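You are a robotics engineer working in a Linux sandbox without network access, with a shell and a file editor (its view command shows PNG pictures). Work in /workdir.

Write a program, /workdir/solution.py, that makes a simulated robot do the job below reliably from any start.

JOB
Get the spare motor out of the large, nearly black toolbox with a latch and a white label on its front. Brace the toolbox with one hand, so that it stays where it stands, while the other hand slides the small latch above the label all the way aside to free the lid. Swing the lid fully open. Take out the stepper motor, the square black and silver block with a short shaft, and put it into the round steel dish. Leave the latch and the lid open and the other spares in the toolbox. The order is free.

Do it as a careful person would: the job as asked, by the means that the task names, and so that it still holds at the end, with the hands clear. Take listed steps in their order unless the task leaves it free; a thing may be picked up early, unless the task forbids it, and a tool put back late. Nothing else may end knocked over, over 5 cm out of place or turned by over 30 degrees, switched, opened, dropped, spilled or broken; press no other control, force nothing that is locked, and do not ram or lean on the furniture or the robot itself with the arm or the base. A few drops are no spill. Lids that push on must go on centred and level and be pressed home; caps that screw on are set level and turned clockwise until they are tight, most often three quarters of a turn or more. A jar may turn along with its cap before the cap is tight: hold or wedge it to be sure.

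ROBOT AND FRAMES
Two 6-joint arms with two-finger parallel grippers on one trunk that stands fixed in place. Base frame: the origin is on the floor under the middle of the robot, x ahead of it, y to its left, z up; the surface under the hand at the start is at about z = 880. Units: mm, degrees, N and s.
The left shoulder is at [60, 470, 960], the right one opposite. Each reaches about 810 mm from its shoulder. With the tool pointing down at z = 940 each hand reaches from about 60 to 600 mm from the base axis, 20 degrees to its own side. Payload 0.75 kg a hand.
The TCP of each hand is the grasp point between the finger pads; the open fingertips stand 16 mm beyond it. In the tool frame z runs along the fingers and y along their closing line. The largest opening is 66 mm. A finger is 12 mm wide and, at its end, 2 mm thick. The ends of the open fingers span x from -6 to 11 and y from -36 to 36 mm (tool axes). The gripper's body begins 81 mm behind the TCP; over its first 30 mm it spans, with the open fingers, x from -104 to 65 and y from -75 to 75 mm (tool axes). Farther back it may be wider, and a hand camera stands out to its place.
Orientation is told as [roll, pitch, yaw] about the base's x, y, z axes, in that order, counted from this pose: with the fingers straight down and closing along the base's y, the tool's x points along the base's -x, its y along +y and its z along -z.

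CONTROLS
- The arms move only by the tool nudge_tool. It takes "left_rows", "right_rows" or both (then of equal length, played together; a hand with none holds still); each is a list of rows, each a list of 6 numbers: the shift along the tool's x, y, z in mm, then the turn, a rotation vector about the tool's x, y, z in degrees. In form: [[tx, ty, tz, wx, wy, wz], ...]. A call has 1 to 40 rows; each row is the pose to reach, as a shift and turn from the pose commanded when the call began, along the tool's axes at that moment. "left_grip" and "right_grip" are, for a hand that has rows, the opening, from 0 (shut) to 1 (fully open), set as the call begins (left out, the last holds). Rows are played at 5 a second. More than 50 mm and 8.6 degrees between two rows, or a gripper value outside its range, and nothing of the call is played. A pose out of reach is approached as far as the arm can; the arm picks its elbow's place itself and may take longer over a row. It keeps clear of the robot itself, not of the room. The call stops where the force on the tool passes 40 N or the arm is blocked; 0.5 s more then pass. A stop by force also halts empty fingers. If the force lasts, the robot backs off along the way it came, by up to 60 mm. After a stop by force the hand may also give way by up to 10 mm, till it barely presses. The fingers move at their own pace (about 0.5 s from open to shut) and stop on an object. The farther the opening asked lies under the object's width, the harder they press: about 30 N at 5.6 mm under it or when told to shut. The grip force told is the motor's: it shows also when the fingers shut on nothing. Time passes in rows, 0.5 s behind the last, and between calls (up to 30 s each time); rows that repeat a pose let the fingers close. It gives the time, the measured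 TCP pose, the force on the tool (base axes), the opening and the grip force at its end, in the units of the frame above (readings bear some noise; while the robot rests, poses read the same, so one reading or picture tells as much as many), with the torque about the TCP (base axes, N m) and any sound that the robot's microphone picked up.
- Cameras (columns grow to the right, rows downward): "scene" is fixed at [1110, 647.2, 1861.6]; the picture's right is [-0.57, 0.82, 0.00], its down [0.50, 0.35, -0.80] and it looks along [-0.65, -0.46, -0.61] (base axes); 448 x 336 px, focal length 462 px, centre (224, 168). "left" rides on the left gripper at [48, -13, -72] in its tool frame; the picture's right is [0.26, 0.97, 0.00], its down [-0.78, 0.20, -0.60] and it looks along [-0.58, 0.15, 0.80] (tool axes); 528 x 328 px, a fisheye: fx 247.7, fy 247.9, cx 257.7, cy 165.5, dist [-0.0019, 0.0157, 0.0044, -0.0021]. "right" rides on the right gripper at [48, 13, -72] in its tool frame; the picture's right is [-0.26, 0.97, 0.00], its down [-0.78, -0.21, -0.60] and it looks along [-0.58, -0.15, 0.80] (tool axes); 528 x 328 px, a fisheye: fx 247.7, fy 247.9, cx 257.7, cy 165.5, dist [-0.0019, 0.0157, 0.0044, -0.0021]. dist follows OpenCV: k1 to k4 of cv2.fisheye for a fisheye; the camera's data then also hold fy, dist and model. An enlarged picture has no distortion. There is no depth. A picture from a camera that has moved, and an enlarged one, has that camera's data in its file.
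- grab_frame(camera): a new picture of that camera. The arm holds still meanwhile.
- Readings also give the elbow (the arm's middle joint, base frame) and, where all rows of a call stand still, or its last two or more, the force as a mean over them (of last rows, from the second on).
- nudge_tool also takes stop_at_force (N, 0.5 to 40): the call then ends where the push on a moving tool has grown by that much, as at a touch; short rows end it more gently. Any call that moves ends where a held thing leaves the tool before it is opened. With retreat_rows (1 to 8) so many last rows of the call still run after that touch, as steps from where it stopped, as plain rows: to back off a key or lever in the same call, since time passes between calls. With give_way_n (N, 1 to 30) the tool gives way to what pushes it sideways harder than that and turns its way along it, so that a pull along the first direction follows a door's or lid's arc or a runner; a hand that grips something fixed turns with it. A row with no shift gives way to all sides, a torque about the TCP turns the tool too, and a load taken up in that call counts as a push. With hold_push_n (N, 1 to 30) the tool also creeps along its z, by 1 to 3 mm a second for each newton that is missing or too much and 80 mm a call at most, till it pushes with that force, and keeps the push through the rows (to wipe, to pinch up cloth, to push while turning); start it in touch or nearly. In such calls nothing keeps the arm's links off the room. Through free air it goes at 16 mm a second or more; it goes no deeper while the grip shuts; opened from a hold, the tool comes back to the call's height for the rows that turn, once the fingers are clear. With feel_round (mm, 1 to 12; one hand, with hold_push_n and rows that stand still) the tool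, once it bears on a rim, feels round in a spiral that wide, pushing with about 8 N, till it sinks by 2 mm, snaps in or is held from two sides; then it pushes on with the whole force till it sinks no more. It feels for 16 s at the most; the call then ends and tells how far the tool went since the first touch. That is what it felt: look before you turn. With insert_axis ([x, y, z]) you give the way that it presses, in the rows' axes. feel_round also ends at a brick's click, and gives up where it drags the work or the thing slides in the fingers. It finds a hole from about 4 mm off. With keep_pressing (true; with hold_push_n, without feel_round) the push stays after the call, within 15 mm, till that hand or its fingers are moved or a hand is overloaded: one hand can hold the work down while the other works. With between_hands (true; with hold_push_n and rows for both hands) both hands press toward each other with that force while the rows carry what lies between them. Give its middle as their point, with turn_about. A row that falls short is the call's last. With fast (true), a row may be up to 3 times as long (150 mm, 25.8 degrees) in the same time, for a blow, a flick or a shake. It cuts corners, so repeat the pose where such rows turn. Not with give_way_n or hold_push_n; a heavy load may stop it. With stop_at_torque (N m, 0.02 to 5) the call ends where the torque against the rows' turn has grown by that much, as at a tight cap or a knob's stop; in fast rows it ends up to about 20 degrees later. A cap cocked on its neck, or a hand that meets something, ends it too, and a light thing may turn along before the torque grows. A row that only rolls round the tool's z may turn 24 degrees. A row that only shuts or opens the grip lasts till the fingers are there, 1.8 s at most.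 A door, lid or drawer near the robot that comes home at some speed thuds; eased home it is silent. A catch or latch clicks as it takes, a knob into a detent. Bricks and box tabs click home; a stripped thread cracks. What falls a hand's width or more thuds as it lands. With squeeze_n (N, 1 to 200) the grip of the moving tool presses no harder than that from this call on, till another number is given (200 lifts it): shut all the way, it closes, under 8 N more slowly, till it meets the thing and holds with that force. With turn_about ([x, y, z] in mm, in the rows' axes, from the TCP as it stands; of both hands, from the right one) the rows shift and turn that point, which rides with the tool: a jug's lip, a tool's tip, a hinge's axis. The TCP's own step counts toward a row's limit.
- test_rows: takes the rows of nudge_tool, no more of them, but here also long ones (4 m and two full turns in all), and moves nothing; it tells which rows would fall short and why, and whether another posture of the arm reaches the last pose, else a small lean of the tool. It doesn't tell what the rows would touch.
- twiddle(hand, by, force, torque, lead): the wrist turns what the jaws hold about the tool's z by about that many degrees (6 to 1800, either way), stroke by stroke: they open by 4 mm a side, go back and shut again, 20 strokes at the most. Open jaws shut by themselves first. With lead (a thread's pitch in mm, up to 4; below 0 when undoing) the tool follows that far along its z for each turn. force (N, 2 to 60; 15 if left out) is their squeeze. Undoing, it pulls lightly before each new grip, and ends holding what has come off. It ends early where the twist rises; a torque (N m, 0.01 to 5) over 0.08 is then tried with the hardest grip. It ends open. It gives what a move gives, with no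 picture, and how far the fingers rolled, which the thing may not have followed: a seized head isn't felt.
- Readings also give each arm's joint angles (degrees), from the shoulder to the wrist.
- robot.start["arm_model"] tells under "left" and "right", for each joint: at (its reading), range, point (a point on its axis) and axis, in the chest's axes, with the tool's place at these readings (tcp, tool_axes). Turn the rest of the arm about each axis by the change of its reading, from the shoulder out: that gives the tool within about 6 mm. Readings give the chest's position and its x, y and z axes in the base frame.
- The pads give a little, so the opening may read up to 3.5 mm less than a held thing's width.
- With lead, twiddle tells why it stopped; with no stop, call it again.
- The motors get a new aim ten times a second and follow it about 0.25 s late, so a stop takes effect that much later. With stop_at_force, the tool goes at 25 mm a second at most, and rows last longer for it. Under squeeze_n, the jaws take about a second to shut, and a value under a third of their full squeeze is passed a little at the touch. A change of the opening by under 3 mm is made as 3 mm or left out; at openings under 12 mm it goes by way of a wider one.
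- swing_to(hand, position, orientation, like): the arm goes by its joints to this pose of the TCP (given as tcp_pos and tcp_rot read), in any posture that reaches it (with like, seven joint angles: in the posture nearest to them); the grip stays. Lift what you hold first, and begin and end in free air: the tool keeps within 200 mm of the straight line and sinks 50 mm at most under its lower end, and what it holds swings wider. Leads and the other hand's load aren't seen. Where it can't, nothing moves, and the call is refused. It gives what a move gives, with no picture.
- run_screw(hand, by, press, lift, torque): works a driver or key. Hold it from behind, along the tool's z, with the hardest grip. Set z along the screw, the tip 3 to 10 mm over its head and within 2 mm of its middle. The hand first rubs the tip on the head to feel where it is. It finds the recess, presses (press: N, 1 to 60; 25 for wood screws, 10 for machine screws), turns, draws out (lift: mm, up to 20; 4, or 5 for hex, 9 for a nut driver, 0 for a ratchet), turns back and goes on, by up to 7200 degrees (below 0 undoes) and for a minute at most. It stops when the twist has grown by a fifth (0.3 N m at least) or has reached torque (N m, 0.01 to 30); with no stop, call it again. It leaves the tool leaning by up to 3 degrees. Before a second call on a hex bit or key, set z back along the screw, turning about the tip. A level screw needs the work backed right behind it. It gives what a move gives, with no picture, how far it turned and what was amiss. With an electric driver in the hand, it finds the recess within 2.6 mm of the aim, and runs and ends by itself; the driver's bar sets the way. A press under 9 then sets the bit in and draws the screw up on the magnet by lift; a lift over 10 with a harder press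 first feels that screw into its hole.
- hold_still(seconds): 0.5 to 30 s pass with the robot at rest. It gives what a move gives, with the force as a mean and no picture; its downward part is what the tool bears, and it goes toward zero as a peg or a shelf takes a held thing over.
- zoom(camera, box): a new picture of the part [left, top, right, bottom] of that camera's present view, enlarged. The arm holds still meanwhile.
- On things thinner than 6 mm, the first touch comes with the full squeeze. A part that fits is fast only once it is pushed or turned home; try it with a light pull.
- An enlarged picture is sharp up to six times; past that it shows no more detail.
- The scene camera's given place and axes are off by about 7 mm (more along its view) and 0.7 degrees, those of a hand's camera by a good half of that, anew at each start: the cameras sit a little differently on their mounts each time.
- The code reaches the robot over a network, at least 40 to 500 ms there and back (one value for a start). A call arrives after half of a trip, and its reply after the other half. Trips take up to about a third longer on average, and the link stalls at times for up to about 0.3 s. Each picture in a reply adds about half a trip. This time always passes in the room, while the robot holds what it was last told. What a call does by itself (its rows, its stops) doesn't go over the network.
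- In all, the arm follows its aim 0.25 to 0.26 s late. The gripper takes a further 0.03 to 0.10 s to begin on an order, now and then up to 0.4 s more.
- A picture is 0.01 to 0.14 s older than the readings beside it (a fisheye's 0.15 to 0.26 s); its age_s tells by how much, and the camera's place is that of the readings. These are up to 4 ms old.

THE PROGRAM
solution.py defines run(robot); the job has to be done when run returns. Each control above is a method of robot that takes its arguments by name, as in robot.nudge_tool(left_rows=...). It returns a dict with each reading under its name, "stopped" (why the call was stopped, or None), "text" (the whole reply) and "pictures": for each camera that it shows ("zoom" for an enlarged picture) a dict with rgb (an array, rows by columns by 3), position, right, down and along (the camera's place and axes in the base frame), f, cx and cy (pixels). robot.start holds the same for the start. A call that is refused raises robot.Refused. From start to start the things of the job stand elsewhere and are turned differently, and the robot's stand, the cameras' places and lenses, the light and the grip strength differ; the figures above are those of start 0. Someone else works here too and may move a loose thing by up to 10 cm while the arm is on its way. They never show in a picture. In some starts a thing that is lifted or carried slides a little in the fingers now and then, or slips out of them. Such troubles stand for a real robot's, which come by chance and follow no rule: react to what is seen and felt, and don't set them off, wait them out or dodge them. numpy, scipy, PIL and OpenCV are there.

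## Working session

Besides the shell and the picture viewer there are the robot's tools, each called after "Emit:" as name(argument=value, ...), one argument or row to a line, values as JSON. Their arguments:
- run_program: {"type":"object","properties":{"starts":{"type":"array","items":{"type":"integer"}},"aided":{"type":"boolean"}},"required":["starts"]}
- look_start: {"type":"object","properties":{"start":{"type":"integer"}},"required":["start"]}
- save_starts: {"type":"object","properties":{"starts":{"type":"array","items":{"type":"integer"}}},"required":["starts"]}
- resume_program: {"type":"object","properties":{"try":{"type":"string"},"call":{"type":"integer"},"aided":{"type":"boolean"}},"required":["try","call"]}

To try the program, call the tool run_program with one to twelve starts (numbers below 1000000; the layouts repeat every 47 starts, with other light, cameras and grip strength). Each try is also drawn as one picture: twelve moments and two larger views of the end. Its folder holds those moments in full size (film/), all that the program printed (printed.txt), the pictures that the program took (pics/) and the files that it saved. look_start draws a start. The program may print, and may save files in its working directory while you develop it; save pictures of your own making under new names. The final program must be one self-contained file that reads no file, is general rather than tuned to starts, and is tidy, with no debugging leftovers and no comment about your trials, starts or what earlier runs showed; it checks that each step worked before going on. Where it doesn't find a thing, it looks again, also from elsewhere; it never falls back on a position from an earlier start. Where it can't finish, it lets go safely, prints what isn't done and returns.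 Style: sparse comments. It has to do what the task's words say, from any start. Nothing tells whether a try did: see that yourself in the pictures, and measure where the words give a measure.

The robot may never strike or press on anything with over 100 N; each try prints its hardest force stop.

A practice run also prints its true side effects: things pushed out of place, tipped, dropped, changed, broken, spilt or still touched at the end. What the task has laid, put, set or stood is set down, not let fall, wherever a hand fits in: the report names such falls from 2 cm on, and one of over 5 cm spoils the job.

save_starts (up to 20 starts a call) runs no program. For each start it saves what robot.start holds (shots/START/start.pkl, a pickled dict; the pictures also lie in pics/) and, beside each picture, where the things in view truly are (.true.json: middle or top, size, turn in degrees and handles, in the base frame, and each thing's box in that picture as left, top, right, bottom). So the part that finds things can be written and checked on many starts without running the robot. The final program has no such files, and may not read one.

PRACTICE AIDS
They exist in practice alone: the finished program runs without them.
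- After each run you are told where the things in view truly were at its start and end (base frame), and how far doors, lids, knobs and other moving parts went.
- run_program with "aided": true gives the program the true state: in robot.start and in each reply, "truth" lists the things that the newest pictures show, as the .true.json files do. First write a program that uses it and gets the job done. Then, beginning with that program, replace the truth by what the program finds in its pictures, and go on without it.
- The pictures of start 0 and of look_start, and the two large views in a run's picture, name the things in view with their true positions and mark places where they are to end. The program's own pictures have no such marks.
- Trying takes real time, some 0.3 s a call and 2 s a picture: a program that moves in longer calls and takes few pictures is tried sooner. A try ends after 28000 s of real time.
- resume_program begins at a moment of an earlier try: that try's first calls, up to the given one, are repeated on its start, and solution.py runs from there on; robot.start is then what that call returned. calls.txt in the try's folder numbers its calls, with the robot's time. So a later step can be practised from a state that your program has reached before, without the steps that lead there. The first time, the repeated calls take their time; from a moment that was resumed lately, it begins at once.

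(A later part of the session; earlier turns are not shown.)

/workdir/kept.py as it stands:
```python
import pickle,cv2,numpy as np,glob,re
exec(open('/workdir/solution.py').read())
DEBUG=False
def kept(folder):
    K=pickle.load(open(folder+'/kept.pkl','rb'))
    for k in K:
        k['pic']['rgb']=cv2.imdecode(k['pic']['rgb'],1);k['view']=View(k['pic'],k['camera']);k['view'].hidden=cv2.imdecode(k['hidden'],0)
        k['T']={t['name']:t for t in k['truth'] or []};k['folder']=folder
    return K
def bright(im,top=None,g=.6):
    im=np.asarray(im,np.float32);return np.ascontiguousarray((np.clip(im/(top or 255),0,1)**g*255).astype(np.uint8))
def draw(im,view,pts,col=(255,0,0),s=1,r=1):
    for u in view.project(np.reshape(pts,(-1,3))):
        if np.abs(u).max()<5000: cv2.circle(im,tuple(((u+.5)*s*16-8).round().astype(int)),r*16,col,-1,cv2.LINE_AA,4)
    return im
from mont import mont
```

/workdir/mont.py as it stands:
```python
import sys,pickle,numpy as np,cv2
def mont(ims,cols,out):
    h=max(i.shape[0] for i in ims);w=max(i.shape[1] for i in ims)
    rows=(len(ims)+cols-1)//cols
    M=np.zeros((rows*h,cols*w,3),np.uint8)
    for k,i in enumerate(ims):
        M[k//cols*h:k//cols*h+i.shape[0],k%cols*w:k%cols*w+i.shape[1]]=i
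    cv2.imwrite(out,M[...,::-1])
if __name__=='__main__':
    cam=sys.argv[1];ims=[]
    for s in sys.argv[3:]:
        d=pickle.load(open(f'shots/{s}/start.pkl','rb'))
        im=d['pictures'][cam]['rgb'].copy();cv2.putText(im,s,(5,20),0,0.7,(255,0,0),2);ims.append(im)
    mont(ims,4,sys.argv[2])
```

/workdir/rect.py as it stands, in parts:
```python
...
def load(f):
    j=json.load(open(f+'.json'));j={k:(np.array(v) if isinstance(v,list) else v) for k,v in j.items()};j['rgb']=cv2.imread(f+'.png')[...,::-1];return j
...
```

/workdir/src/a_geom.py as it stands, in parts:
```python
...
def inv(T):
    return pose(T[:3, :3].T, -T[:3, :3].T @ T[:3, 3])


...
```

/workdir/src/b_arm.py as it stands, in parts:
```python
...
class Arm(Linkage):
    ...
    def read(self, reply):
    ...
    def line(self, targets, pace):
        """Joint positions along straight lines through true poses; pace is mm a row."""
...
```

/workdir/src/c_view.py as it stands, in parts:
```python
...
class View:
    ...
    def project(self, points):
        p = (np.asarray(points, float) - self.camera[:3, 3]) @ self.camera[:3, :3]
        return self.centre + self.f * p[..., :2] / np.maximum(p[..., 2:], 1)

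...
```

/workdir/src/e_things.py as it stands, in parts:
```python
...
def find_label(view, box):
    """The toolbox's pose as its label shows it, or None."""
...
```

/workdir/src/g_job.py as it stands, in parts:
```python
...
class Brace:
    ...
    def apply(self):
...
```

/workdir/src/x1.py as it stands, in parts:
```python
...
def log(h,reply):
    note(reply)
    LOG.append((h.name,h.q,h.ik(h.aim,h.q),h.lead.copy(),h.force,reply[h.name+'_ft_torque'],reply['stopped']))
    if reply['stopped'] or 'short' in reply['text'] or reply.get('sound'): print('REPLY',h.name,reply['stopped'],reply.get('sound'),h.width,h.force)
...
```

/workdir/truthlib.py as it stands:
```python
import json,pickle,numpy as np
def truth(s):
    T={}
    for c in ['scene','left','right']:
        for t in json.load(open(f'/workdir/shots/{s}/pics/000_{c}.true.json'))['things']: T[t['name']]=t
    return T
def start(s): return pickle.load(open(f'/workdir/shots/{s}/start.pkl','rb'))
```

Emit:
run_program(
  starts=[100,105,107,108,109,110,111,112],
  aided=true,
)

```text
start 100: the program ran to its end; ended at 398 s after 171 calls; force stops 0; side effects: none; picture: runs/024_start100/film.png
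truly, at the start (base frame, mm): spares case middle [505.0, -157.0, 924.0], turned -44.0 degrees; spares case latch middle [456.0, -208.0, 965.0], slid to 0.0 (shut 0.0, open 26.0); spares case lid middle [507.0, -155.0, 977.0], turned to -0.0 degrees (shut 0.0, open 96.0); steel parts dish middle [359.0, 109.0, 901.0], turned -84.0 degrees; glass wash jar middle [590.0, 520.0, 925.0], turned -90.0 degrees; frame corner middle [601.0, 283.0, 889.0], turned -90.0 degrees
truly, at the end (base frame, mm): spares case middle [506.0, -155.0, 924.0], turned -44.0 degrees; spares case latch middle [476.0, -225.0, 965.0], slid to 26.0 (shut 0.0, open 26.0); spares case lid middle [563.0, -94.0, 1034.0], turned to 94.2 degrees (shut 0.0, open 96.0); stepper motor middle [364.0, 117.0, 923.0], turned -121.0 degrees; steel parts dish middle [359.0, 109.0, 901.0], turned -84.0 degrees; glass wash jar middle [590.0, 520.0, 925.0], turned -90.0 degrees; frame corner middle [601.0, 283.0, 889.0], turned -90.0 degrees
truly, parts that move: spares case latch slides from 0 (shut) to 26 (open) mm: 0 at the start, 0 to 26 on the way, 26 at the end; spares case lid turns from 0 (shut) to 96 (open) degrees: -0 at the start, -0 to 94.2 on the way, 94.2 at the end; frame corner screw turns from 0 (shut) to 1440 (open) degrees: -0 at the start, -0 to -0 on the way, -0 at the end; printer door turns from 0 (shut) to 100 (open) degrees: 57.1 at the start, 57.1 to 57.1 on the way, 57.1 at the end; printer menu dial turns from 0 (shut) to 240 (open) degrees: 0 at the start, 0 to 0 on the way, 0 at the end
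Setback: the motor is not where it was|Setback: the motor is not where it was|Done: the toolbox is open and the motor is in the dish.

start 105: the program ran to its end; ended at 328 s after 263 calls; force stops 2, the hardest at 40 N; side effects: spares case was pushed out of place; picture: runs/024_start105/film.png
truly, at the start (base frame, mm): spares case middle [417.0, -170.0, 924.0], turned -65.0 degrees; spares case latch middle [352.0, -199.0, 965.0], slid to 0.0 (shut 0.0, open 26.0); spares case lid middle [419.0, -168.0, 977.0], turned to -0.0 degrees (shut 0.0, open 96.0); steel parts dish middle [441.0, 266.0, 901.0], turned -147.0 degrees; frame corner middle [601.0, 313.0, 889.0], turned -90.0 degrees; glass wash jar middle [590.0, 670.0, 925.0], turned -90.0 degrees
truly, at the end (base frame, mm): spares case middle [449.0, -219.0, 924.0], turned -46.0 degrees; spares case latch middle [400.0, -270.0, 965.0], slid to 2.2 (shut 0.0, open 26.0); spares case lid middle [451.0, -217.0, 977.0], turned to -0.0 degrees (shut 0.0, open 96.0); steel parts dish middle [441.0, 266.0, 901.0], turned -147.0 degrees; frame corner screw middle [570.0, 335.0, 902.0], turned to -0.0 degrees (shut 0.0, open 1440.0); frame corner middle [601.0, 313.0, 889.0], turned -90.0 degrees; glass wash jar middle [590.0, 670.0, 925.0], turned -90.0 degrees
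truly, parts that move: spares case latch slides from 0 (shut) to 26 (open) mm: 0 at the start, 0 to 2.2 on the way, 2.2 at the end; spares case lid turns from 0 (shut) to 96 (open) degrees: -0 at the start, -0 to -0 on the way, -0 at the end; frame corner screw turns from 0 (shut) to 1440 (open) degrees: -0 at the start, -0 to -0 on the way, -0 at the end; printer door turns from 0 (shut) to 100 (open) degrees: 57.1 at the start, 57.1 to 57.1 on the way, 57.1 at the end
Setback: the latch is not all the way aside|Setback: the right hand cannot reach|Setback: stopped in row 3 (left hand): the force on the tool|Setback: the left hand cannot reach|Not done: the latch is not aside; the lid is not fully open; the motor is not in the dish

start 107: the program ran to its end; ended at 297 s after 164 calls; force stops 0; side effects: none; picture: runs/024_start107/film.png
truly, at the start (base frame, mm): spares case middle [445.0, -142.0, 924.0], turned -65.0 degrees; spares case latch middle [380.0, -171.0, 965.0], slid to 0.0 (shut 0.0, open 26.0); spares case lid middle [447.0, -140.0, 977.0], turned to -0.0 degrees (shut 0.0, open 96.0); steel parts dish middle [336.0, 173.0, 901.0], turned -147.0 degrees; glass wash jar middle [540.0, 520.0, 925.0], turned -90.0 degrees; frame corner screw middle [520.0, 229.0, 902.0], turned to 0.0 degrees (shut 0.0, open 1440.0); wire brush middle [540.0, 740.0, 900.0], turned -87.0 degrees; frame corner middle [551.0, 207.0, 889.0], turned -90.0 degrees
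truly, at the end (base frame, mm): spares case middle [453.0, -152.0, 924.0], turned -59.0 degrees; spares case latch middle [405.0, -210.0, 965.0], slid to 26.0 (shut 0.0, open 26.0); spares case lid middle [526.0, -107.0, 1034.0], turned to 96.0 degrees (shut 0.0, open 96.0); stepper motor middle [338.0, 170.0, 923.0], turned -115.0 degrees; steel parts dish middle [336.0, 173.0, 901.0], turned -147.0 degrees; glass wash jar middle [540.0, 520.0, 925.0], turned -90.0 degrees; wire brush middle [540.0, 740.0, 900.0], turned -87.0 degrees; frame corner middle [551.0, 207.0, 889.0], turned -90.0 degrees
truly, parts that move: spares case latch slides from 0 (shut) to 26 (open) mm: 0 at the start, 0 to 26 on the way, 26 at the end; spares case lid turns from 0 (shut) to 96 (open) degrees: -0 at the start, -0 to 96 on the way, 96 at the end; frame corner screw turns from 0 (shut) to 1440 (open) degrees: 0 at the start, 0 to 0 on the way, 0 at the end; printer door turns from 0 (shut) to 100 (open) degrees: 57.1 at the start, 57.1 to 57.1 on the way, 57.1 at the end; printer menu dial turns from 0 (shut) to 240 (open) degrees: 0 at the start, 0 to 0 on the way, 0 at the end; side camera turns from -40 (shut) to 40 (open) degrees: -0 at the start, -0 to -0 on the way, -0 at the end
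Done: the toolbox is open and the motor is in the dish.

start 108: the program ran to its end; ended at 304 s after 172 calls; force stops 0; side effects: none; picture: runs/024_start108/film.png
truly, at the start (base frame, mm): spares case middle [491.0, -96.0, 924.0], turned -68.0 degrees; spares case latch middle [425.0, -122.0, 965.0], slid to 0.0 (shut 0.0, open 26.0); spares case lid middle [493.0, -95.0, 977.0], turned to -0.0 degrees (shut 0.0, open 96.0); steel parts dish middle [449.0, 249.0, 901.0], turned -133.0 degrees; glass wash jar middle [540.0, 520.0, 925.0], turned -90.0 degrees; wire brush middle [540.0, 740.0, 900.0], turned -87.0 degrees; frame corner middle [648.0, 350.0, 889.0], turned -90.0 degrees
truly, at the end (base frame, mm): spares case middle [499.0, -100.0, 924.0], turned -68.0 degrees; spares case latch middle [443.0, -151.0, 965.0], slid to 26.0 (shut 0.0, open 26.0); spares case lid middle [578.0, -67.0, 1034.0], turned to 96.0 degrees (shut 0.0, open 96.0); stepper motor middle [450.0, 249.0, 923.0], turned -28.0 degrees; steel parts dish middle [449.0, 249.0, 901.0], turned -133.0 degrees; glass wash jar middle [540.0, 520.0, 925.0], turned -90.0 degrees; wire brush middle [540.0, 740.0, 900.0], turned -87.0 degrees; frame corner middle [648.0, 350.0, 889.0], turned -90.0 degrees
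truly, parts that move: spares case latch slides from 0 (shut) to 26 (open) mm: 0 at the start, 0 to 26 on the way, 26 at the end; spares case lid turns from 0 (shut) to 96 (open) degrees: -0 at the start, -0 to 96 on the way, 96 at the end; frame corner screw turns from 0 (shut) to 1440 (open) degrees: -0 at the start, -0 to -0 on the way, -0 at the end; printer door turns from 0 (shut) to 100 (open) degrees: 57.1 at the start, 57.1 to 57.1 on the way, 57.1 at the end; left belt tension knob turns from 0 (shut) to 180 (open) degrees: 180 at the start, 180 to 180 on the way, 180 at the end; side camera turns from -40 (shut) to 40 (open) degrees: -0 at the start, -0 to -0 on the way, -0 at the end; filament dryer dial turns from 0 (shut) to 180 (open) degrees: 0 at the start, 0 to 0 on the way, 0 at the end; filament dryer lid turns from 0 (shut) to 105 (open) degrees: -0 at the start, -0 to -0 on the way, -0 at the end
Done: the toolbox is open and the motor is in the dish.

start 109: the program ran to its end; ended at 411 s after 268 calls; force stops 0; side effects: none; picture: runs/024_start109/film.png
truly, at the start (base frame, mm): spares case middle [384.0, -85.0, 924.0], turned -114.0 degrees; spares case latch middle [320.0, -56.0, 965.0], slid to 0.0 (shut 0.0, open 26.0); spares case lid middle [387.0, -86.0, 977.0], turned to -0.0 degrees (shut 0.0, open 96.0); steel parts dish middle [373.0, 180.0, 901.0], turned -114.0 degrees; glass wash jar middle [540.0, 420.0, 925.0], turned -90.0 degrees; wire brush middle [540.0, 640.0, 900.0], turned -87.0 degrees; frame corner middle [551.0, 304.0, 889.0], turned -90.0 degrees; empty spool middle [655.0, 485.0, 903.0], turned -82.0 degrees
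truly, at the end (base frame, mm): spares case middle [377.0, -96.0, 924.0], turned -100.0 degrees; spares case latch middle [303.0, -110.0, 965.0], slid to 26.0 (shut 0.0, open 26.0); spares case lid middle [462.0, -110.0, 1034.0], turned to 96.0 degrees (shut 0.0, open 96.0); stepper motor middle [375.0, 181.0, 923.0], turned -14.0 degrees; steel parts dish middle [373.0, 180.0, 901.0], turned -114.0 degrees; glass wash jar middle [540.0, 420.0, 925.0], turned -90.0 degrees; frame corner screw middle [520.0, 326.0, 902.0], turned to -0.0 degrees (shut 0.0, open 1440.0); wire brush middle [540.0, 640.0, 900.0], turned -87.0 degrees; frame corner middle [551.0, 304.0, 889.0], turned -90.0 degrees; empty spool middle [655.0, 485.0, 903.0], turned -82.0 degrees
truly, parts that move: spares case latch slides from 0 (shut) to 26 (open) mm: 0 at the start, 0 to 26 on the way, 26 at the end; spares case lid turns from 0 (shut) to 96 (open) degrees: -0 at the start, -0 to 96 on the way, 96 at the end; frame corner screw turns from 0 (shut) to 1440 (open) degrees: -0 at the start, -0 to -0 on the way, -0 at the end; filament dryer dial turns from 0 (shut) to 180 (open) degrees: 0 at the start, 0 to 0 on the way, 0 at the end
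Setback: a thing is no longer where it was|Done: the toolbox is open and the motor is in the dish.

start 110: the program ran to its end; ended at 413 s after 218 calls; force stops 0; side effects: none; picture: runs/024_start110/film.png
truly, at the start (base frame, mm): spares case middle [368.0, -172.0, 924.0], turned -70.0 degrees; spares case latch middle [301.0, -196.0, 965.0], slid to 0.0 (shut 0.0, open 26.0); spares case lid middle [370.0, -171.0, 977.0], turned to -0.0 degrees (shut 0.0, open 96.0); steel parts dish middle [441.0, 141.0, 901.0], turned 77.0 degrees; glass wash jar middle [540.0, 420.0, 925.0], turned -90.0 degrees; wire brush middle [540.0, 640.0, 900.0], turned -87.0 degrees; frame corner middle [581.0, 250.0, 889.0], turned -90.0 degrees; empty spool middle [655.0, 485.0, 903.0], turned -82.0 degrees
truly, at the end (base frame, mm): spares case middle [368.0, -173.0, 924.0], turned -70.0 degrees; spares case latch middle [310.0, -221.0, 965.0], slid to 26.0 (shut 0.0, open 26.0); spares case lid middle [448.0, -144.0, 1034.0], turned to 95.3 degrees (shut 0.0, open 96.0); stepper motor middle [313.0, 302.0, 909.0], turned -99.0 degrees; steel parts dish middle [441.0, 141.0, 901.0], turned 77.0 degrees; glass wash jar middle [540.0, 420.0, 925.0], turned -90.0 degrees; wire brush middle [540.0, 640.0, 900.0], turned -87.0 degrees; small blower housing middle [338.0, -150.0, 888.0], turned -78.0 degrees; frame corner middle [581.0, 250.0, 889.0], turned -90.0 degrees; empty spool middle [655.0, 485.0, 903.0], turned -82.0 degrees
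truly, parts that move: spares case latch slides from 0 (shut) to 26 (open) mm: 0 at the start, 0 to 26 on the way, 26 at the end; spares case lid turns from 0 (shut) to 96 (open) degrees: -0 at the start, -0 to 95.3 on the way, 95.3 at the end; frame corner screw turns from 0 (shut) to 1440 (open) degrees: 0 at the start, 0 to 0 on the way, 0 at the end; filament dryer dial turns from 0 (shut) to 180 (open) degrees: 0 at the start, 0 to 0 on the way, 0 at the end
Setback: the motor is not in the fingers|Setback: the left hand cannot reach|Setback: the left hand cannot reach|Setback: the left hand cannot reach|Not done: the motor is not in the dish

start 111: the program ran to its end; ended at 575 s after 433 calls; force stops 0; side effects: none; picture: runs/024_start111/film.png
truly, at the start (base frame, mm): spares case middle [459.0, -31.0, 924.0], turned -145.0 degrees; spares case latch middle [418.0, 27.0, 965.0], slid to 0.0 (shut 0.0, open 26.0); spares case lid middle [461.0, -33.0, 977.0], turned to -0.0 degrees (shut 0.0, open 96.0); steel parts dish middle [389.0, 240.0, 901.0], turned -45.0 degrees; glass wash jar middle [540.0, 520.0, 925.0], turned -90.0 degrees; frame corner middle [551.0, 254.0, 889.0], turned -90.0 degrees; wire brush middle [540.0, 740.0, 900.0], turned -87.0 degrees
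truly, at the end (base frame, mm): spares case middle [449.0, -52.0, 924.0], turned -137.0 degrees; spares case latch middle [381.0, -18.0, 965.0], slid to 26.0 (shut 0.0, open 26.0); spares case lid middle [507.0, -115.0, 1034.0], turned to 96.0 degrees (shut 0.0, open 96.0); stepper motor middle [390.0, 242.0, 923.0], turned -149.0 degrees; steel parts dish middle [389.0, 240.0, 901.0], turned -45.0 degrees; glass wash jar middle [540.0, 520.0, 925.0], turned -90.0 degrees; frame corner screw middle [520.0, 276.0, 902.0], turned to -0.0 degrees (shut 0.0, open 1440.0); frame corner middle [551.0, 254.0, 889.0], turned -90.0 degrees; wire brush middle [540.0, 740.0, 900.0], turned -87.0 degrees; empty spool middle [655.0, 585.0, 903.0], turned -82.0 degrees
truly, parts that move: spares case latch slides from 0 (shut) to 26 (open) mm: 0 at the start, 0 to 26 on the way, 26 at the end; spares case lid turns from 0 (shut) to 96 (open) degrees: -0 at the start, -0 to 96 on the way, 96 at the end; frame corner screw turns from 0 (shut) to 1440 (open) degrees: -0 at the start, -0 to -0 on the way, -0 at the end; filament dryer dial turns from 0 (shut) to 180 (open) degrees: 0 at the start, 0 to 0 on the way, 0 at the end; printer door turns from 0 (shut) to 100 (open) degrees: 57.1 at the start, 57.1 to 57.1 on the way, 57.1 at the end
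Setback: the latch is not all the way aside|Setback: the motor is not in the fingers|Done: the toolbox is open and the motor is in the dish.

start 112: the program ran to its end; ended at 297 s after 152 calls; force stops 0; side effects: none; picture: runs/024_start112/film.png
truly, at the start (base frame, mm): spares case middle [569.0, -105.0, 924.0], turned -58.0 degrees; spares case lid middle [571.0, -104.0, 977.0], turned to -0.0 degrees (shut 0.0, open 96.0); steel parts dish middle [482.0, 250.0, 901.0], turned 28.0 degrees; glass wash jar middle [540.0, 470.0, 925.0], turned -90.0 degrees; wire brush middle [540.0, 690.0, 900.0], turned -87.0 degrees; empty spool middle [655.0, 535.0, 903.0], turned -82.0 degrees
truly, at the end (base frame, mm): spares case middle [569.0, -104.0, 924.0], turned -58.0 degrees; spares case latch middle [523.0, -164.0, 965.0], slid to 26.0 (shut 0.0, open 26.0); spares case lid middle [641.0, -59.0, 1034.0], turned to 95.4 degrees (shut 0.0, open 96.0); stepper motor middle [507.0, -45.0, 912.0], turned -52.0 degrees; steel parts dish middle [482.0, 250.0, 901.0], turned 28.0 degrees; glass wash jar middle [540.0, 470.0, 925.0], turned -90.0 degrees; wire brush middle [540.0, 690.0, 900.0], turned -87.0 degrees; empty spool middle [655.0, 535.0, 903.0], turned -82.0 degrees
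truly, parts that move: spares case lid turns from 0 (shut) to 96 (open) degrees: -0 at the start, -0 to 95.4 on the way, 95.4 at the end; spares case latch slides from 0 (shut) to 26 (open) mm: 0 at the start, 0 to 26 on the way, 26 at the end; frame corner screw turns from 0 (shut) to 1440 (open) degrees: -0 at the start, -0 to -0 on the way, -0 at the end; printer door turns from 0 (shut) to 100 (open) degrees: 57.1 at the start, 57.1 to 57.1 on the way, 57.1 at the end; printer menu dial turns from 0 (shut) to 240 (open) degrees: 0 at the start, 0 to 0 on the way, 0 at the end; left belt tension knob turns from 0 (shut) to 180 (open) degrees: 180 at the start, 180 to 180 on the way, 180 at the end; side camera turns from -40 (shut) to 40 (open) degrees: -0 at the start, -0 to -0 on the way, -0 at the end
Setback: the motor is not where it was|Setback: the motor is not where it was|Setback: the motor is not where it was|Setback: the motor is not where it was|Not done: the motor is not in the dish
```

```bash
cd /workdir; L(){ awk '/^latch/{p=1} /== lid/{p=0} p' runs/024_start$1/out.txt | grep -v 'settle\|touch\|==\|plan' | sed 's/   latch //' | head -$2 | cut -c1-100; }; L 105 34; echo; L 109 34
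```

```text
latch right (78, 31, 0) brace [  3.  36. -90.] [-72 -42 105]
  anchor right [ 14.6  -7.8 -11.9] [ 0.3  1.3 -2.3] 20 3
  outline 0.61
  anchor left [17.4 40.6 -9.1] [-1.7  1.1 -3.6] 45 4
  anchor right [-1.5 -1.1  2.5] [0.5 0.3 0.3] 18 3
   bear 18 [-0.4  2.3 13.7] [-0.3  1.1 -0.5] T 0 0 0 L0.0
  anchor right [1.9 1.  0.6] [-0.   0.2 -0. ] 19 3
  offset -0.25 T 0 0 0 L0.0
  latch start [-16.8 -68.7  80.5] 0.1 1.47
-14.1 -68.5 77.5 F0.1 r5 brace -0.2 0.0 0.0 c0.0 p18 r15 T -1 0 0 L0.0
-12.7 -69.4 77.2 F1.7 r16 brace -0.2 0.0 0.0 c0.0 p18 r15 T -1 0 0 L0.0
-12.6 -69.4 77.7 F4.1 r18 brace -0.9 -0.4 -0.4 c2.2 p18 r29 T -1 0 0 L0.0
-12.5 -69.4 77.9 F6.3 r13 brace -1.0 -0.3 -0.4 c3.5 p18 r28 T -1 0 0 L0.1
-11.8 -68.8 78.9 F7.7 r10 brace -1.1 -0.3 -0.4 c3.5 p18 r27 T -1 0 0 L0.1
-11.2 -68.6 79.3 F9.2 r22 brace -1.4 -0.3 -0.5 c5.1 p18 r18 T 0 0 0 L0.1
-9.5 -68.5 79.4 F9.9 r20 brace -1.5 -0.4 -0.3 c5.1 p18 r18 T 1 0 0 L0.1
-4.7 -68.5 79.2 F9.0 r21 brace -1.7 -0.6 0.2 c5.1 p18 r17 T 4 0 1 L0.2
-4.5 -68.9 79.2 F11.3 r26 brace -1.9 -0.9 -0.1 c6.2 p18 r24 T 4 0 1 L0.2
0.4 -67.9 79.3 F10.4 r11 brace -2.0 -0.8 0.1 c6.2 p18 r23 T 8 1 2 L0.3
1.3 -68.5 79.0 F11.9 r26 brace -2.2 -1.5 -0.5 c6.2 p18 r22 T 8 1 2 L0.3
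3.4 -68.8 79.1 F12.3 r17 brace -2.1 -1.9 -0.3 c6.2 p18 r23 T 10 -0 3 L0.4
6.3 -68.6 79.1 F13.2 r23 brace -2.2 -2.0 -0.4 c7.3 p15 r18 T 13 1 3 L0.5
16.7 -67.6 79.0 F8.2 r20 brace -2.4 -1.9 0.3 c4.5 p15 r19 T 20 2 5 L0.5
21.6 -68.0 78.7 F7.0 r21 brace -2.0 -2.4 0.4 c4.5 p15 r18 T 24 1 6 L0.6
  anchor right [-11.7  34.8  -0.9] [ 0.2  0.1 -6.6] 29 9
  offset 0.75 T 24 1 6 L0.6
  latch start [-16.7 -69.1  79. ] 0.5 1.34
-13.3 -69.0 77.5 F0.1 r11 brace -2.0 -2.6 0.4 c0.0 p15 r14 T 24 1 6 L0.6
-10.4 -68.1 78.6 F0.1 r14 brace -2.0 -2.6 0.4 c0.0 p15 r13 T 24 1 6 L0.6
-7.3 -68.4 78.1 F0.1 r13 brace -2.0 -2.6 0.4 c0.0 p15 r14 T 24 1 6 L0.6
-4.4 -68.3 79.0 F0.1 r14 brace -1.9 -2.5 0.4 c0.0 p15 r14 T 24 1 6 L0.6
-3.6 -68.5 79.1 F0.7 r16 brace -2.0 -2.6 0.3 c0.0 p15 r13 T 24 1 6 L0.6
-3.3 -68.6 79.0 F1.1 r12 brace -2.0 -2.6 0.3 c0.0 p15 r15 T 24 1 6 L0.6
-3.3 -68.8 78.9 F1.9 r8 brace -2.1 -2.5 0.2 c1.0 p15 r14 T 24 1 6 L0.6

latch left (78, 37, 0) brace [195.  45.  90.] [ 50 -22 105]
  anchor left [ 2.8 -0.2 -8.2] [-2.6  2.1  1.4] 9 4
  outline 0.73
  anchor right [ 0.6 17.3  8. ] [-2.8  0.2  1.3] 19 3
  anchor left [1.4 0.1 3. ] [0.1 0.5 0.2] 7 4
   bear 21 [ 1.7 -0.4 16.7] [-0.1 -1.  -0.9] T -1 1 0 L0.0
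  anchor left [-0.2 -1.4  0.3] [0.1 0.1 0.1] 7 4
  offset 0.25 T -1 1 0 L0.0
  latch start [-25.2 -65.2  78.7] 2.1 1.88
-25.0 -65.6 77.4 F0.1 r21 brace 0.4 0.2 0.2 c0.0 p21 r19 T -1 1 0 L-0.0
-24.9 -66.5 79.0 F0.1 r17 brace 0.4 0.2 0.2 c0.0 p21 r18 T -1 1 0 L0.0
-13.6 -73.1 83.2 F0.1 r8 brace 0.4 0.3 0.2 c0.0 p21 r17 T -1 1 0 L0.0
-8.0 -69.8 88.2 F0.1 r30 brace 0.8 1.9 0.1 c0.0 p21 r19 T -0 1 0 L0.2
-5.3 -67.7 88.0 F0.1 r32 brace 2.5 5.6 0.2 c1.3 p21 r26 T 2 4 1 L0.2
-4.4 -67.0 88.3 F0.1 r36 brace 2.7 5.9 0.2 c1.3 p21 r25 T 2 4 1 L0.2
-3.7 -66.5 88.2 F0.1 r37 brace 3.0 6.8 0.2 c1.3 p21 r25 T 2 4 1 L0.2
-3.6 -66.5 88.2 F0.1 r15 brace 3.1 6.9 0.2 c1.3 p21 r25 T 2 4 1 L0.2
-3.5 -66.4 88.2 F0.1 r17 brace 3.2 6.9 0.2 c1.3 p21 r25 T 2 5 1 L0.3
-3.5 -66.4 88.3 F0.1 r15 brace 3.2 6.9 0.1 c1.3 p21 r25 T 2 5 1 L0.3
-3.5 -66.5 88.3 F0.1 r16 brace 3.2 6.9 0.1 c1.3 p21 r24 T 2 5 1 L0.3
-3.3 -66.3 88.2 F0.1 r27 brace 3.3 6.9 0.2 c1.3 p21 r23 T 2 5 1 L0.3
-3.4 -66.4 88.1 F0.1 r16 brace 3.3 6.9 0.2 c1.3 p21 r23 T 2 5 1 L0.3
-3.3 -66.4 88.1 F0.1 r16 brace 3.3 7.0 0.2 c1.3 p21 r23 T 2 5 1 L0.3
-3.3 -66.4 88.1 F0.1 r15 brace 3.3 7.0 0.2 c1.3 p21 r23 T 2 5 1 L0.3
-3.2 -66.3 88.1 F0.1 r15 brace 3.4 7.0 0.2 c1.3 p21 r24 T 2 5 1 L0.4
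-3.1 -66.3 88.1 F0.1 r16 brace 3.4 7.0 0.2 c1.3 p21 r23 T 2 5 1 L0.4
-3.1 -66.4 88.1 F0.1 r23 brace 3.4 7.0 0.2 c1.3 p21 r22 T 3 6 1 L0.4
-2.9 -66.3 88.5 F0.1 r16 brace 3.5 7.1 0.2 c1.3 p21 r23 T 3 6 1 L0.4
-2.9 -66.2 88.4 F0.1 r20 brace 3.4 7.2 0.2 c1.3 p21 r22 T 3 6 1 L0.4
-2.9 -66.2 88.4 F0.1 r15 brace 3.6 7.1 0.2 c1.3 p21 r22 T 3 6 1 L0.4
-2.8 -66.2 88.4 F0.1 r19 brace 3.6 7.1 0.3 c1.3 p21 r22 T 3 6 1 L0.4
-2.6 -66.5 88.1 F0.1 r23 brace 3.6 7.1 0.3 c1.3 p21 r22 T 3 6 2 L0.5
-2.4 -66.3 88.2 F0.1 r31 brace 3.6 7.2 0.3 c1.3 p21 r23 T 3 6 2 L0.5
-2.3 -66.3 88.1 F0.1 r31 brace 3.6 7.1 0.3 c1.3 p21 r23 T 3 6 2 L0.5
```

```bash
cd /workdir && cat > ls.sh <<'EOF'
# latch summary: ls.sh run starts...
r=$1;shift
for s in $*; do awk -v s=$s '/^latch/{printf "\n%s %s ", s, $0} /  outline/&&!l{printf "q%s ", $2} /   latch /{f=substr($5,2)+0; if(f>m)m=f; n++} /   bear/{printf "p%s ", $2} /  offset/{printf "| n%d F%.0f o%s %s,%s,%s %s ", n,m,$2,$4,$5,$6,$7; m=0;n=0} /== lid/{l=1} /Setback/&&!l{printf "SB "}' runs/${r}_start$s/out.txt | sed 's/brace//;s/latch//;s/  */ /g;s/\. / /g'; done; echo
EOF
sh ls.sh 024 100 107 108 109 110 111 112; L(){ awk '/^latch/{p=1} /== lid/{p=0} p' runs/024_start$1/out.txt | grep -v 'touch\|==\|plan' | sed 's/   latch //' | head -$2 | tail -n +$3 | cut -c1-100; }; L 111 26 9;  L 109 14 9
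```

```text
100 right (85, 44, 0) [ 2 28 90.] [-72 -42 105] q0.8 p21 | n0 F0 o0.0 0,0,0 L0.0 | n17 F12 o25.75 -1,1,1 L26.0 
107 right (78, 31, 0) [-14 36 -90.] [-72 -42 105] q0.58 p21 | n0 F0 o0.25 0,0,0 L0.0 | n19 F16 o17.25 7,1,4 L17.2 | n13 F14 o26.0 12,2,6 L26.0 
108 right (78, 37, 0) [ -1 36 -90.] [-72 -42 105] q0.71 p21 | n0 F0 o0.0 3,1,0 L-0.0 | n25 F16 o26.25 8,1,2 L26.0 
109 left (78, 37, 0) [195 45 90.] [ 50 -22 105] q0.73 p21 | n0 F0 o0.25 -1,1,0 L0.0 | n70 F0 o1.25 4,6,2 L1.2 | n18 F7 o3.25 11,6,6 L2.3 | n21 F11 o26.5 14,-2,15 L26.0 
110 right (78, 37, 0) [-13 36 -90.] [-72 -42 105] q0.76 p21 | n0 F0 o-0.25 1,-0,0 L0.0 | n19 F7 o26.25 1,-0,0 L26.0 
111 left (64, 37, 0) [182 45 -90.] [ 72 -42 105] q0.6 p21 | n0 F0 o-0.25 0,0,0 L0.0 | n18 F25 o1.25 4,1,2 L1.5 | n23 F25 o3.25 8,1,3 L3.0 | n21 F24 o5.75 10,2,4 L6.1 SB 
111 left (57, 31, 0) [194 66 0.] [ 50 -42 105] q0.9 p21 | n0 F0 o6.5 9,1,4 L6.1 | n23 F25 o7.75 12,4,5 L7.4 | n23 F26 o9.0 18,3,8 L8.6 | n18 F21 o26.5 20,-1,10 L26.0 
112 right (71, 25, 0) [-10 28 -90.] [-72 -42 105] q0.64 p21 | n0 F0 o0.25 0,0,0 L0.0 | n13 F12 o26.25 -1,1,0 L26.0 
   settle [0.5 0.1 1.4]
  latch start [-16.1 -68.3  80.7] -0.1 2.47
-16.0 -68.0 80.6 F1.3 r10 brace 0.2 0.2 0.1 c0.0 p21 r23 T 0 0 0 L0.0
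-16.0 -68.1 80.6 F2.5 r17 brace 0.3 0.3 0.1 c1.4 p21 r24 T 0 0 0 L0.0
-15.8 -67.8 80.7 F3.8 r18 brace 0.4 0.4 0.1 c1.4 p21 r23 T 0 0 0 L0.0
-14.9 -68.2 80.7 F5.1 r16 brace 0.2 0.5 0.1 c2.8 p21 r23 T 0 0 0 L0.0
-14.6 -67.9 80.5 F6.6 r12 brace 0.3 0.5 0.1 c2.8 p21 r21 T 0 0 0 L0.0
-13.5 -67.7 80.3 F7.7 r12 brace 0.4 0.8 0.1 c4.2 p21 r18 T 1 1 0 L0.0
-10.4 -68.0 79.7 F8.0 r14 brace 0.3 1.0 0.2 c4.2 p21 r17 T 1 1 0 L0.0
-8.7 -68.4 79.1 F9.2 r23 brace 0.5 0.6 0.3 c4.2 p21 r18 T 1 1 0 L0.0
-8.6 -68.5 79.1 F10.5 r16 brace 1.0 0.5 0.4 c5.8 p21 r18 T 1 1 0 L0.1
-7.7 -68.7 79.0 F11.9 r23 brace 1.4 0.9 0.3 c7.0 p21 r23 T 1 1 0 L0.2
-7.3 -68.5 78.8 F13.3 r21 brace 1.4 0.9 0.3 c7.0 p21 r22 T 1 1 0 L0.2
-7.1 -68.6 78.8 F14.9 r22 brace 1.5 0.8 0.4 c8.7 p21 r22 T 1 1 0 L0.2
-6.9 -68.8 78.8 F16.4 r23 brace 1.5 0.8 0.4 c8.7 p21 r22 T 1 1 1 L0.3
-6.7 -68.8 78.8 F18.1 r20 brace 1.1 1.0 1.2 c10.5 p21 r23 T 2 1 1 L0.6
-4.3 -68.9 78.9 F18.9 r20 brace 1.1 1.1 1.1 c10.5 p21 r23 T 3 0 1 L0.9
-4.0 -69.0 78.9 F20.8 r23 brace 1.1 1.1 1.0 c11.7 p21 r23 T 3 0 1 L1.0
   settle [-0.2 -0.7  0.6]
  latch start [-25.2 -65.2  78.7] 2.1 1.88
-25.0 -65.6 77.4 F0.1 r21 brace 0.4 0.2 0.2 c0.0 p21 r19 T -1 1 0 L-0.0
-24.9 -66.5 79.0 F0.1 r17 brace 0.4 0.2 0.2 c0.0 p21 r18 T -1 1 0 L0.0
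-13.6 -73.1 83.2 F0.1 r8 brace 0.4 0.3 0.2 c0.0 p21 r17 T -1 1 0 L0.0
-8.0 -69.8 88.2 F0.1 r30 brace 0.8 1.9 0.1 c0.0 p21 r19 T -0 1 0 L0.2
```

```bash
cd /workdir && cat > t15.py <<'EOF'
exec(open('kept.py').read())
from truthlib import *
T=truth(8);print(T['spares case lid'],T['spares case latch'].get('handles'),T['spares case']['centre'],T['spares case']['yaw'])
ims=[]
for f,st,n in (('023_start102','latch',0),('023_start102','lid',0),('023_start102','lid',1),('023_start101','lid',0)):
    k=[k for k in kept('runs/'+f) if k['stage']==st][n];v=k['view'];box=find_label(v,k['box'])
    for y in (-78,):
        xs=np.arange(-110,60,.25);zs=np.arange(112,30,-.25);P=np.stack(np.broadcast_arrays(xs[None],y,zs[:,None]),-1)
        uv=v.project(apply(box,P)).astype(np.float32);im=bright(cv2.remap(v.rgb,uv,None,cv2.INTER_LINEAR),140,.6)
        for x in range(-100,60,20): cv2.putText(im,str(x),(int((x+110)*4),12),0,.35,(255,255,0));cv2.line(im,(int((x+110)*4),0),(int((x+110)*4),25),(255,255,0))
        for z in (80,88,96): cv2.line(im,(0,(112-z)*4),(25,(112-z)*4),(255,255,0))
        ims.append(im);print(apply(inv(box),v.camera[:3,3]).round())
mont(ims,2,'v/a.png')
EOF
python3 t15.py
```

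```text
{'name': 'spares case lid', 'centre': [464.0, -37.0, 977.0], 'handles': [[395.0, 25.0, 974.0]], 'moves': 'turns', 'axis': [0.03, 1.0, 0.0], 'pivot': [531.0, -39.0, 968.0], 'now': -0.0, 'shut_open': [0.0, 96.0], 'box': [484, 68, 546, 154]} [[385.0, -34.0, 965.0]] [461.0, -37.0, 924.0] -92.0
[ -43. -254.  136.]
[ -80. -275.  146.]
[ -70. -225.  113.]
[ -26. -273.  158.]
```

View /workdir/v/a.png

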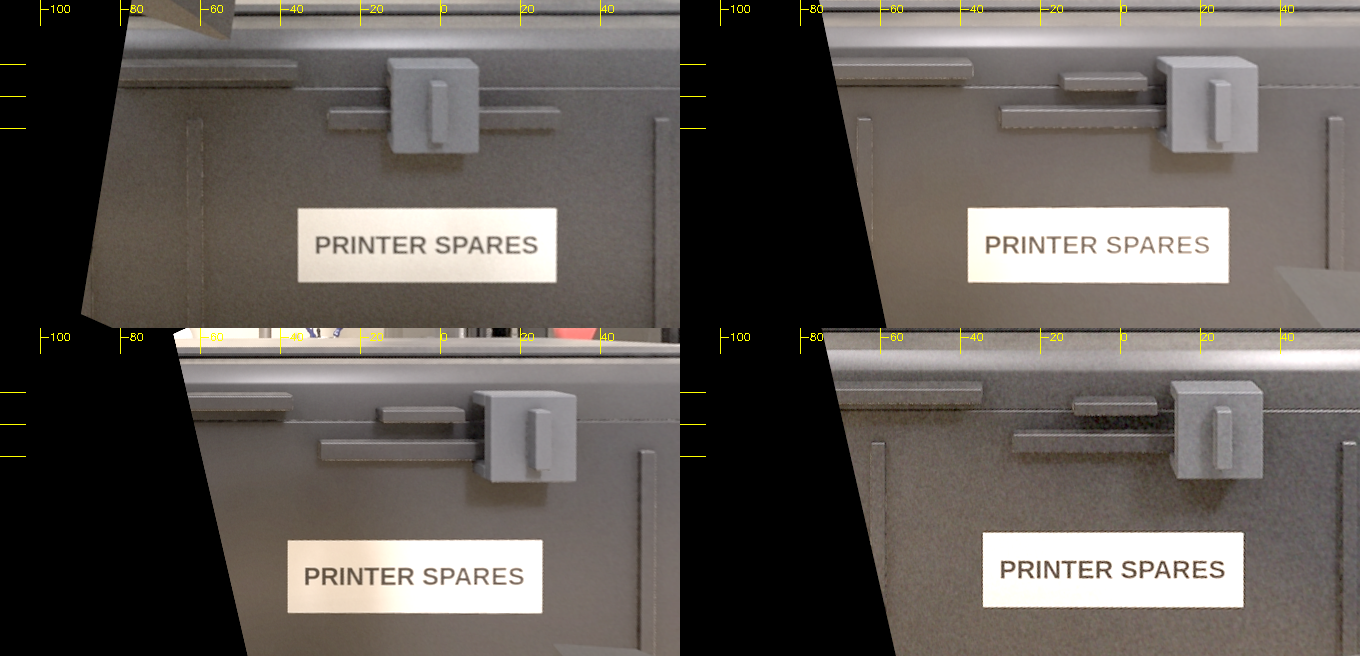

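```bash
cd /workdir && cat > t16.py <<'EOF'
import pickle,numpy as np,sys
np.set_printoptions(suppress=True,precision=1,linewidth=160)
for f,hand,a,b in (('024_start111','left',0,60),('024_start107','right',0,60)):
    L=[l for l in pickle.load(open(f'runs/{f}/log.pkl','rb'))[a:b] if l[0]==hand]
    print(f,L[-1][1])
    for l in L[8::3]: print(l[2]-l[1],l[4],np.round(l[5],1))
EOF
python3 t16.py; python3 - <<'EOF'
import sys;sys.path.insert(0,'/workdir')
from truthlib import *
print(sorted(int(truth(s)['spares case']['yaw']) for s in range(47)))
EOF
```

```text
024_start111 [ 43.5  16.6 101.4  63.3  30.5 -83.1]
[ 0.3  0.5  0.2  0.8  0.2 -0.3] [0.2 3.5 9.3] [ 0.1  0.1 -0.1]
[ 1.1  0.5 -0.1  0.9  0.2 -0.4] [-9.  12.8  4.9] [ 0.1 -0.4  0.4]
[ 1.8  0.4  0.4  0.8  0.6 -0.1] [7.6 8.1 8.5] [-0.1 -0.1  0.2]
[ 2.5  0.4 -0.5  1.8  0.9 -1.2] [-7.5 22.5  1.1] [ 0.  -0.3  0.8]
[ 3.4 -1.4  0.2  1.4  1.5 -1.3] [23.1  3.6 -2. ] [0.1 0.1 0.1]
[ 4.4 -1.9 -0.6  1.3  1.5 -1.2] [14.9 14.9 -7.4] [0.  0.1 0.6]
[ 3.2  0.3 -0.6  1.3  0.9 -0.9] [-5.6 26.9  1.3] [-0.  -0.3  0.9]
[-0.2 -1.8 -0.7  0.6  0.4  0. ] [-0.8 -0.3 -7.7] [-0.  -0.   0.2]
[ 0.4 -2.1  0.6  1.4 -0.4 -0.9] [12.4 -9.4 -2.8] [ 0.1  0.1 -0.2]
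[ 0.2 -1.8  0.1  0.8 -0.3 -0.4] [ 9.4 -4.1 -1.8] [-0.   0.3 -0.1]
024_start107 [ 51.6  -6.4 136.  -92.2  29.7 113.1]
[-0.2 -1.   0.2  0.5 -0.1 -0.7] [ 6.5 13.5 -5.4] [-0.2 -0.2 -0.2]
[-0.2 -1.2  0.5 -0.5 -0.1  0.6] [ 5.2 13.5 -3.2] [-0.1 -0.1 -0.3]
[-0.6 -1.2  0.6 -0.4  0.6  0.4] [ 8.  15.8 -4.2] [0.2 0.3 0.2]
[-1.3 -1.1  0.6 -0.2  0.9  0.7] [ 5.8 25.4 -5.7] [-0.1 -0.1 -0.3]
[-2.1 -0.6  0.2  0.3  1.   0.1] [-2.6 16.9 -8.1] [ 0.  -0.2  0. ]
[-1.8 -0.8  0.3  0.9  1.2 -0.2] [ 2.9 26.6 -4.4] [-0.1 -0.1 -0.2]
[-2.3 -1.1  0.6  0.8  1.  -0.1] [ 2.3 27.8 -4. ] [-0.  -0.1 -0.2]
[-1.3 -1.   0.5  0.6  0.6 -0.4] [ 5.6 18.9 -6.9] [-0.  -0.2 -0.1]
[ 0.1 -1.  -0.7  0.4 -0.1 -0.4] [  2.1   0.  -10.9] [0.1 0.  0.3]
[-0.2 -1.   0.3  0.1 -0.1 -0.4] [ 6.8 12.8 -2.9] [-0.  -0.1 -0.3]
[-172, -167, -156, -154, -146, -145, -136, -134, -131, -121, -114, -105, -103, -99, -95, -92, -91, -91, -87, -81, -74, -72, -71, -70, -69, -68, -65, -65, -64, -62, -58, -58, -53, -53, -44, -43, -42, -34, -28, 0, 5, 10, 19, 24, 30, 172, 180]
```

```bash
cd /workdir; ls; wc -l src/*.py; ls runs | tail -20
```

```text
__pycache__
ba.py
build.sh
e1.py
e2.py
e3.py
e4.py
e5.py
e6.py
ed.py
ex1.py
ex2.py
ex3.py
ex4.py
fing.py
fr.py
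kept.py
kfit.py
lg.sh
lib0.py
ls.sh
mont.py
mp.py
o1.txt
o2.txt
offl.py
offm.py
offm2.py
pics
rect.py
runs
shots
sk.py
sol_old.py
solution.py
src
src_bak1
src_bak2
start0
summ.py
t1.py
t10.py
t11.py
t12.py
t13.py
t14.py
t15.py
t16.py
t2.py
t3.py
t4.py
t5.py
t6.py
t7.py
t8.py
t9.py
tab.py
top.py
truthlib.py
v
  129 src/a_geom.py
  233 src/b_arm.py
  187 src/c_view.py
  155 src/d_hand.py
  195 src/e_things.py
   39 src/f_motor.py
  477 src/g_job.py
  281 src/h_fetch.py
   83 src/i_main.py
   28 src/x1.py
   11 src/x2.py
   28 src/y1.py
 1846 total
021_start12
022_start0
022_start12
022_start42
023_start100
023_start101
023_start102
023_start103
023_start104
023_start105
023_start106
023_start107
024_start100
024_start105
024_start107
024_start108
024_start109
024_start110
024_start111
024_start112
```

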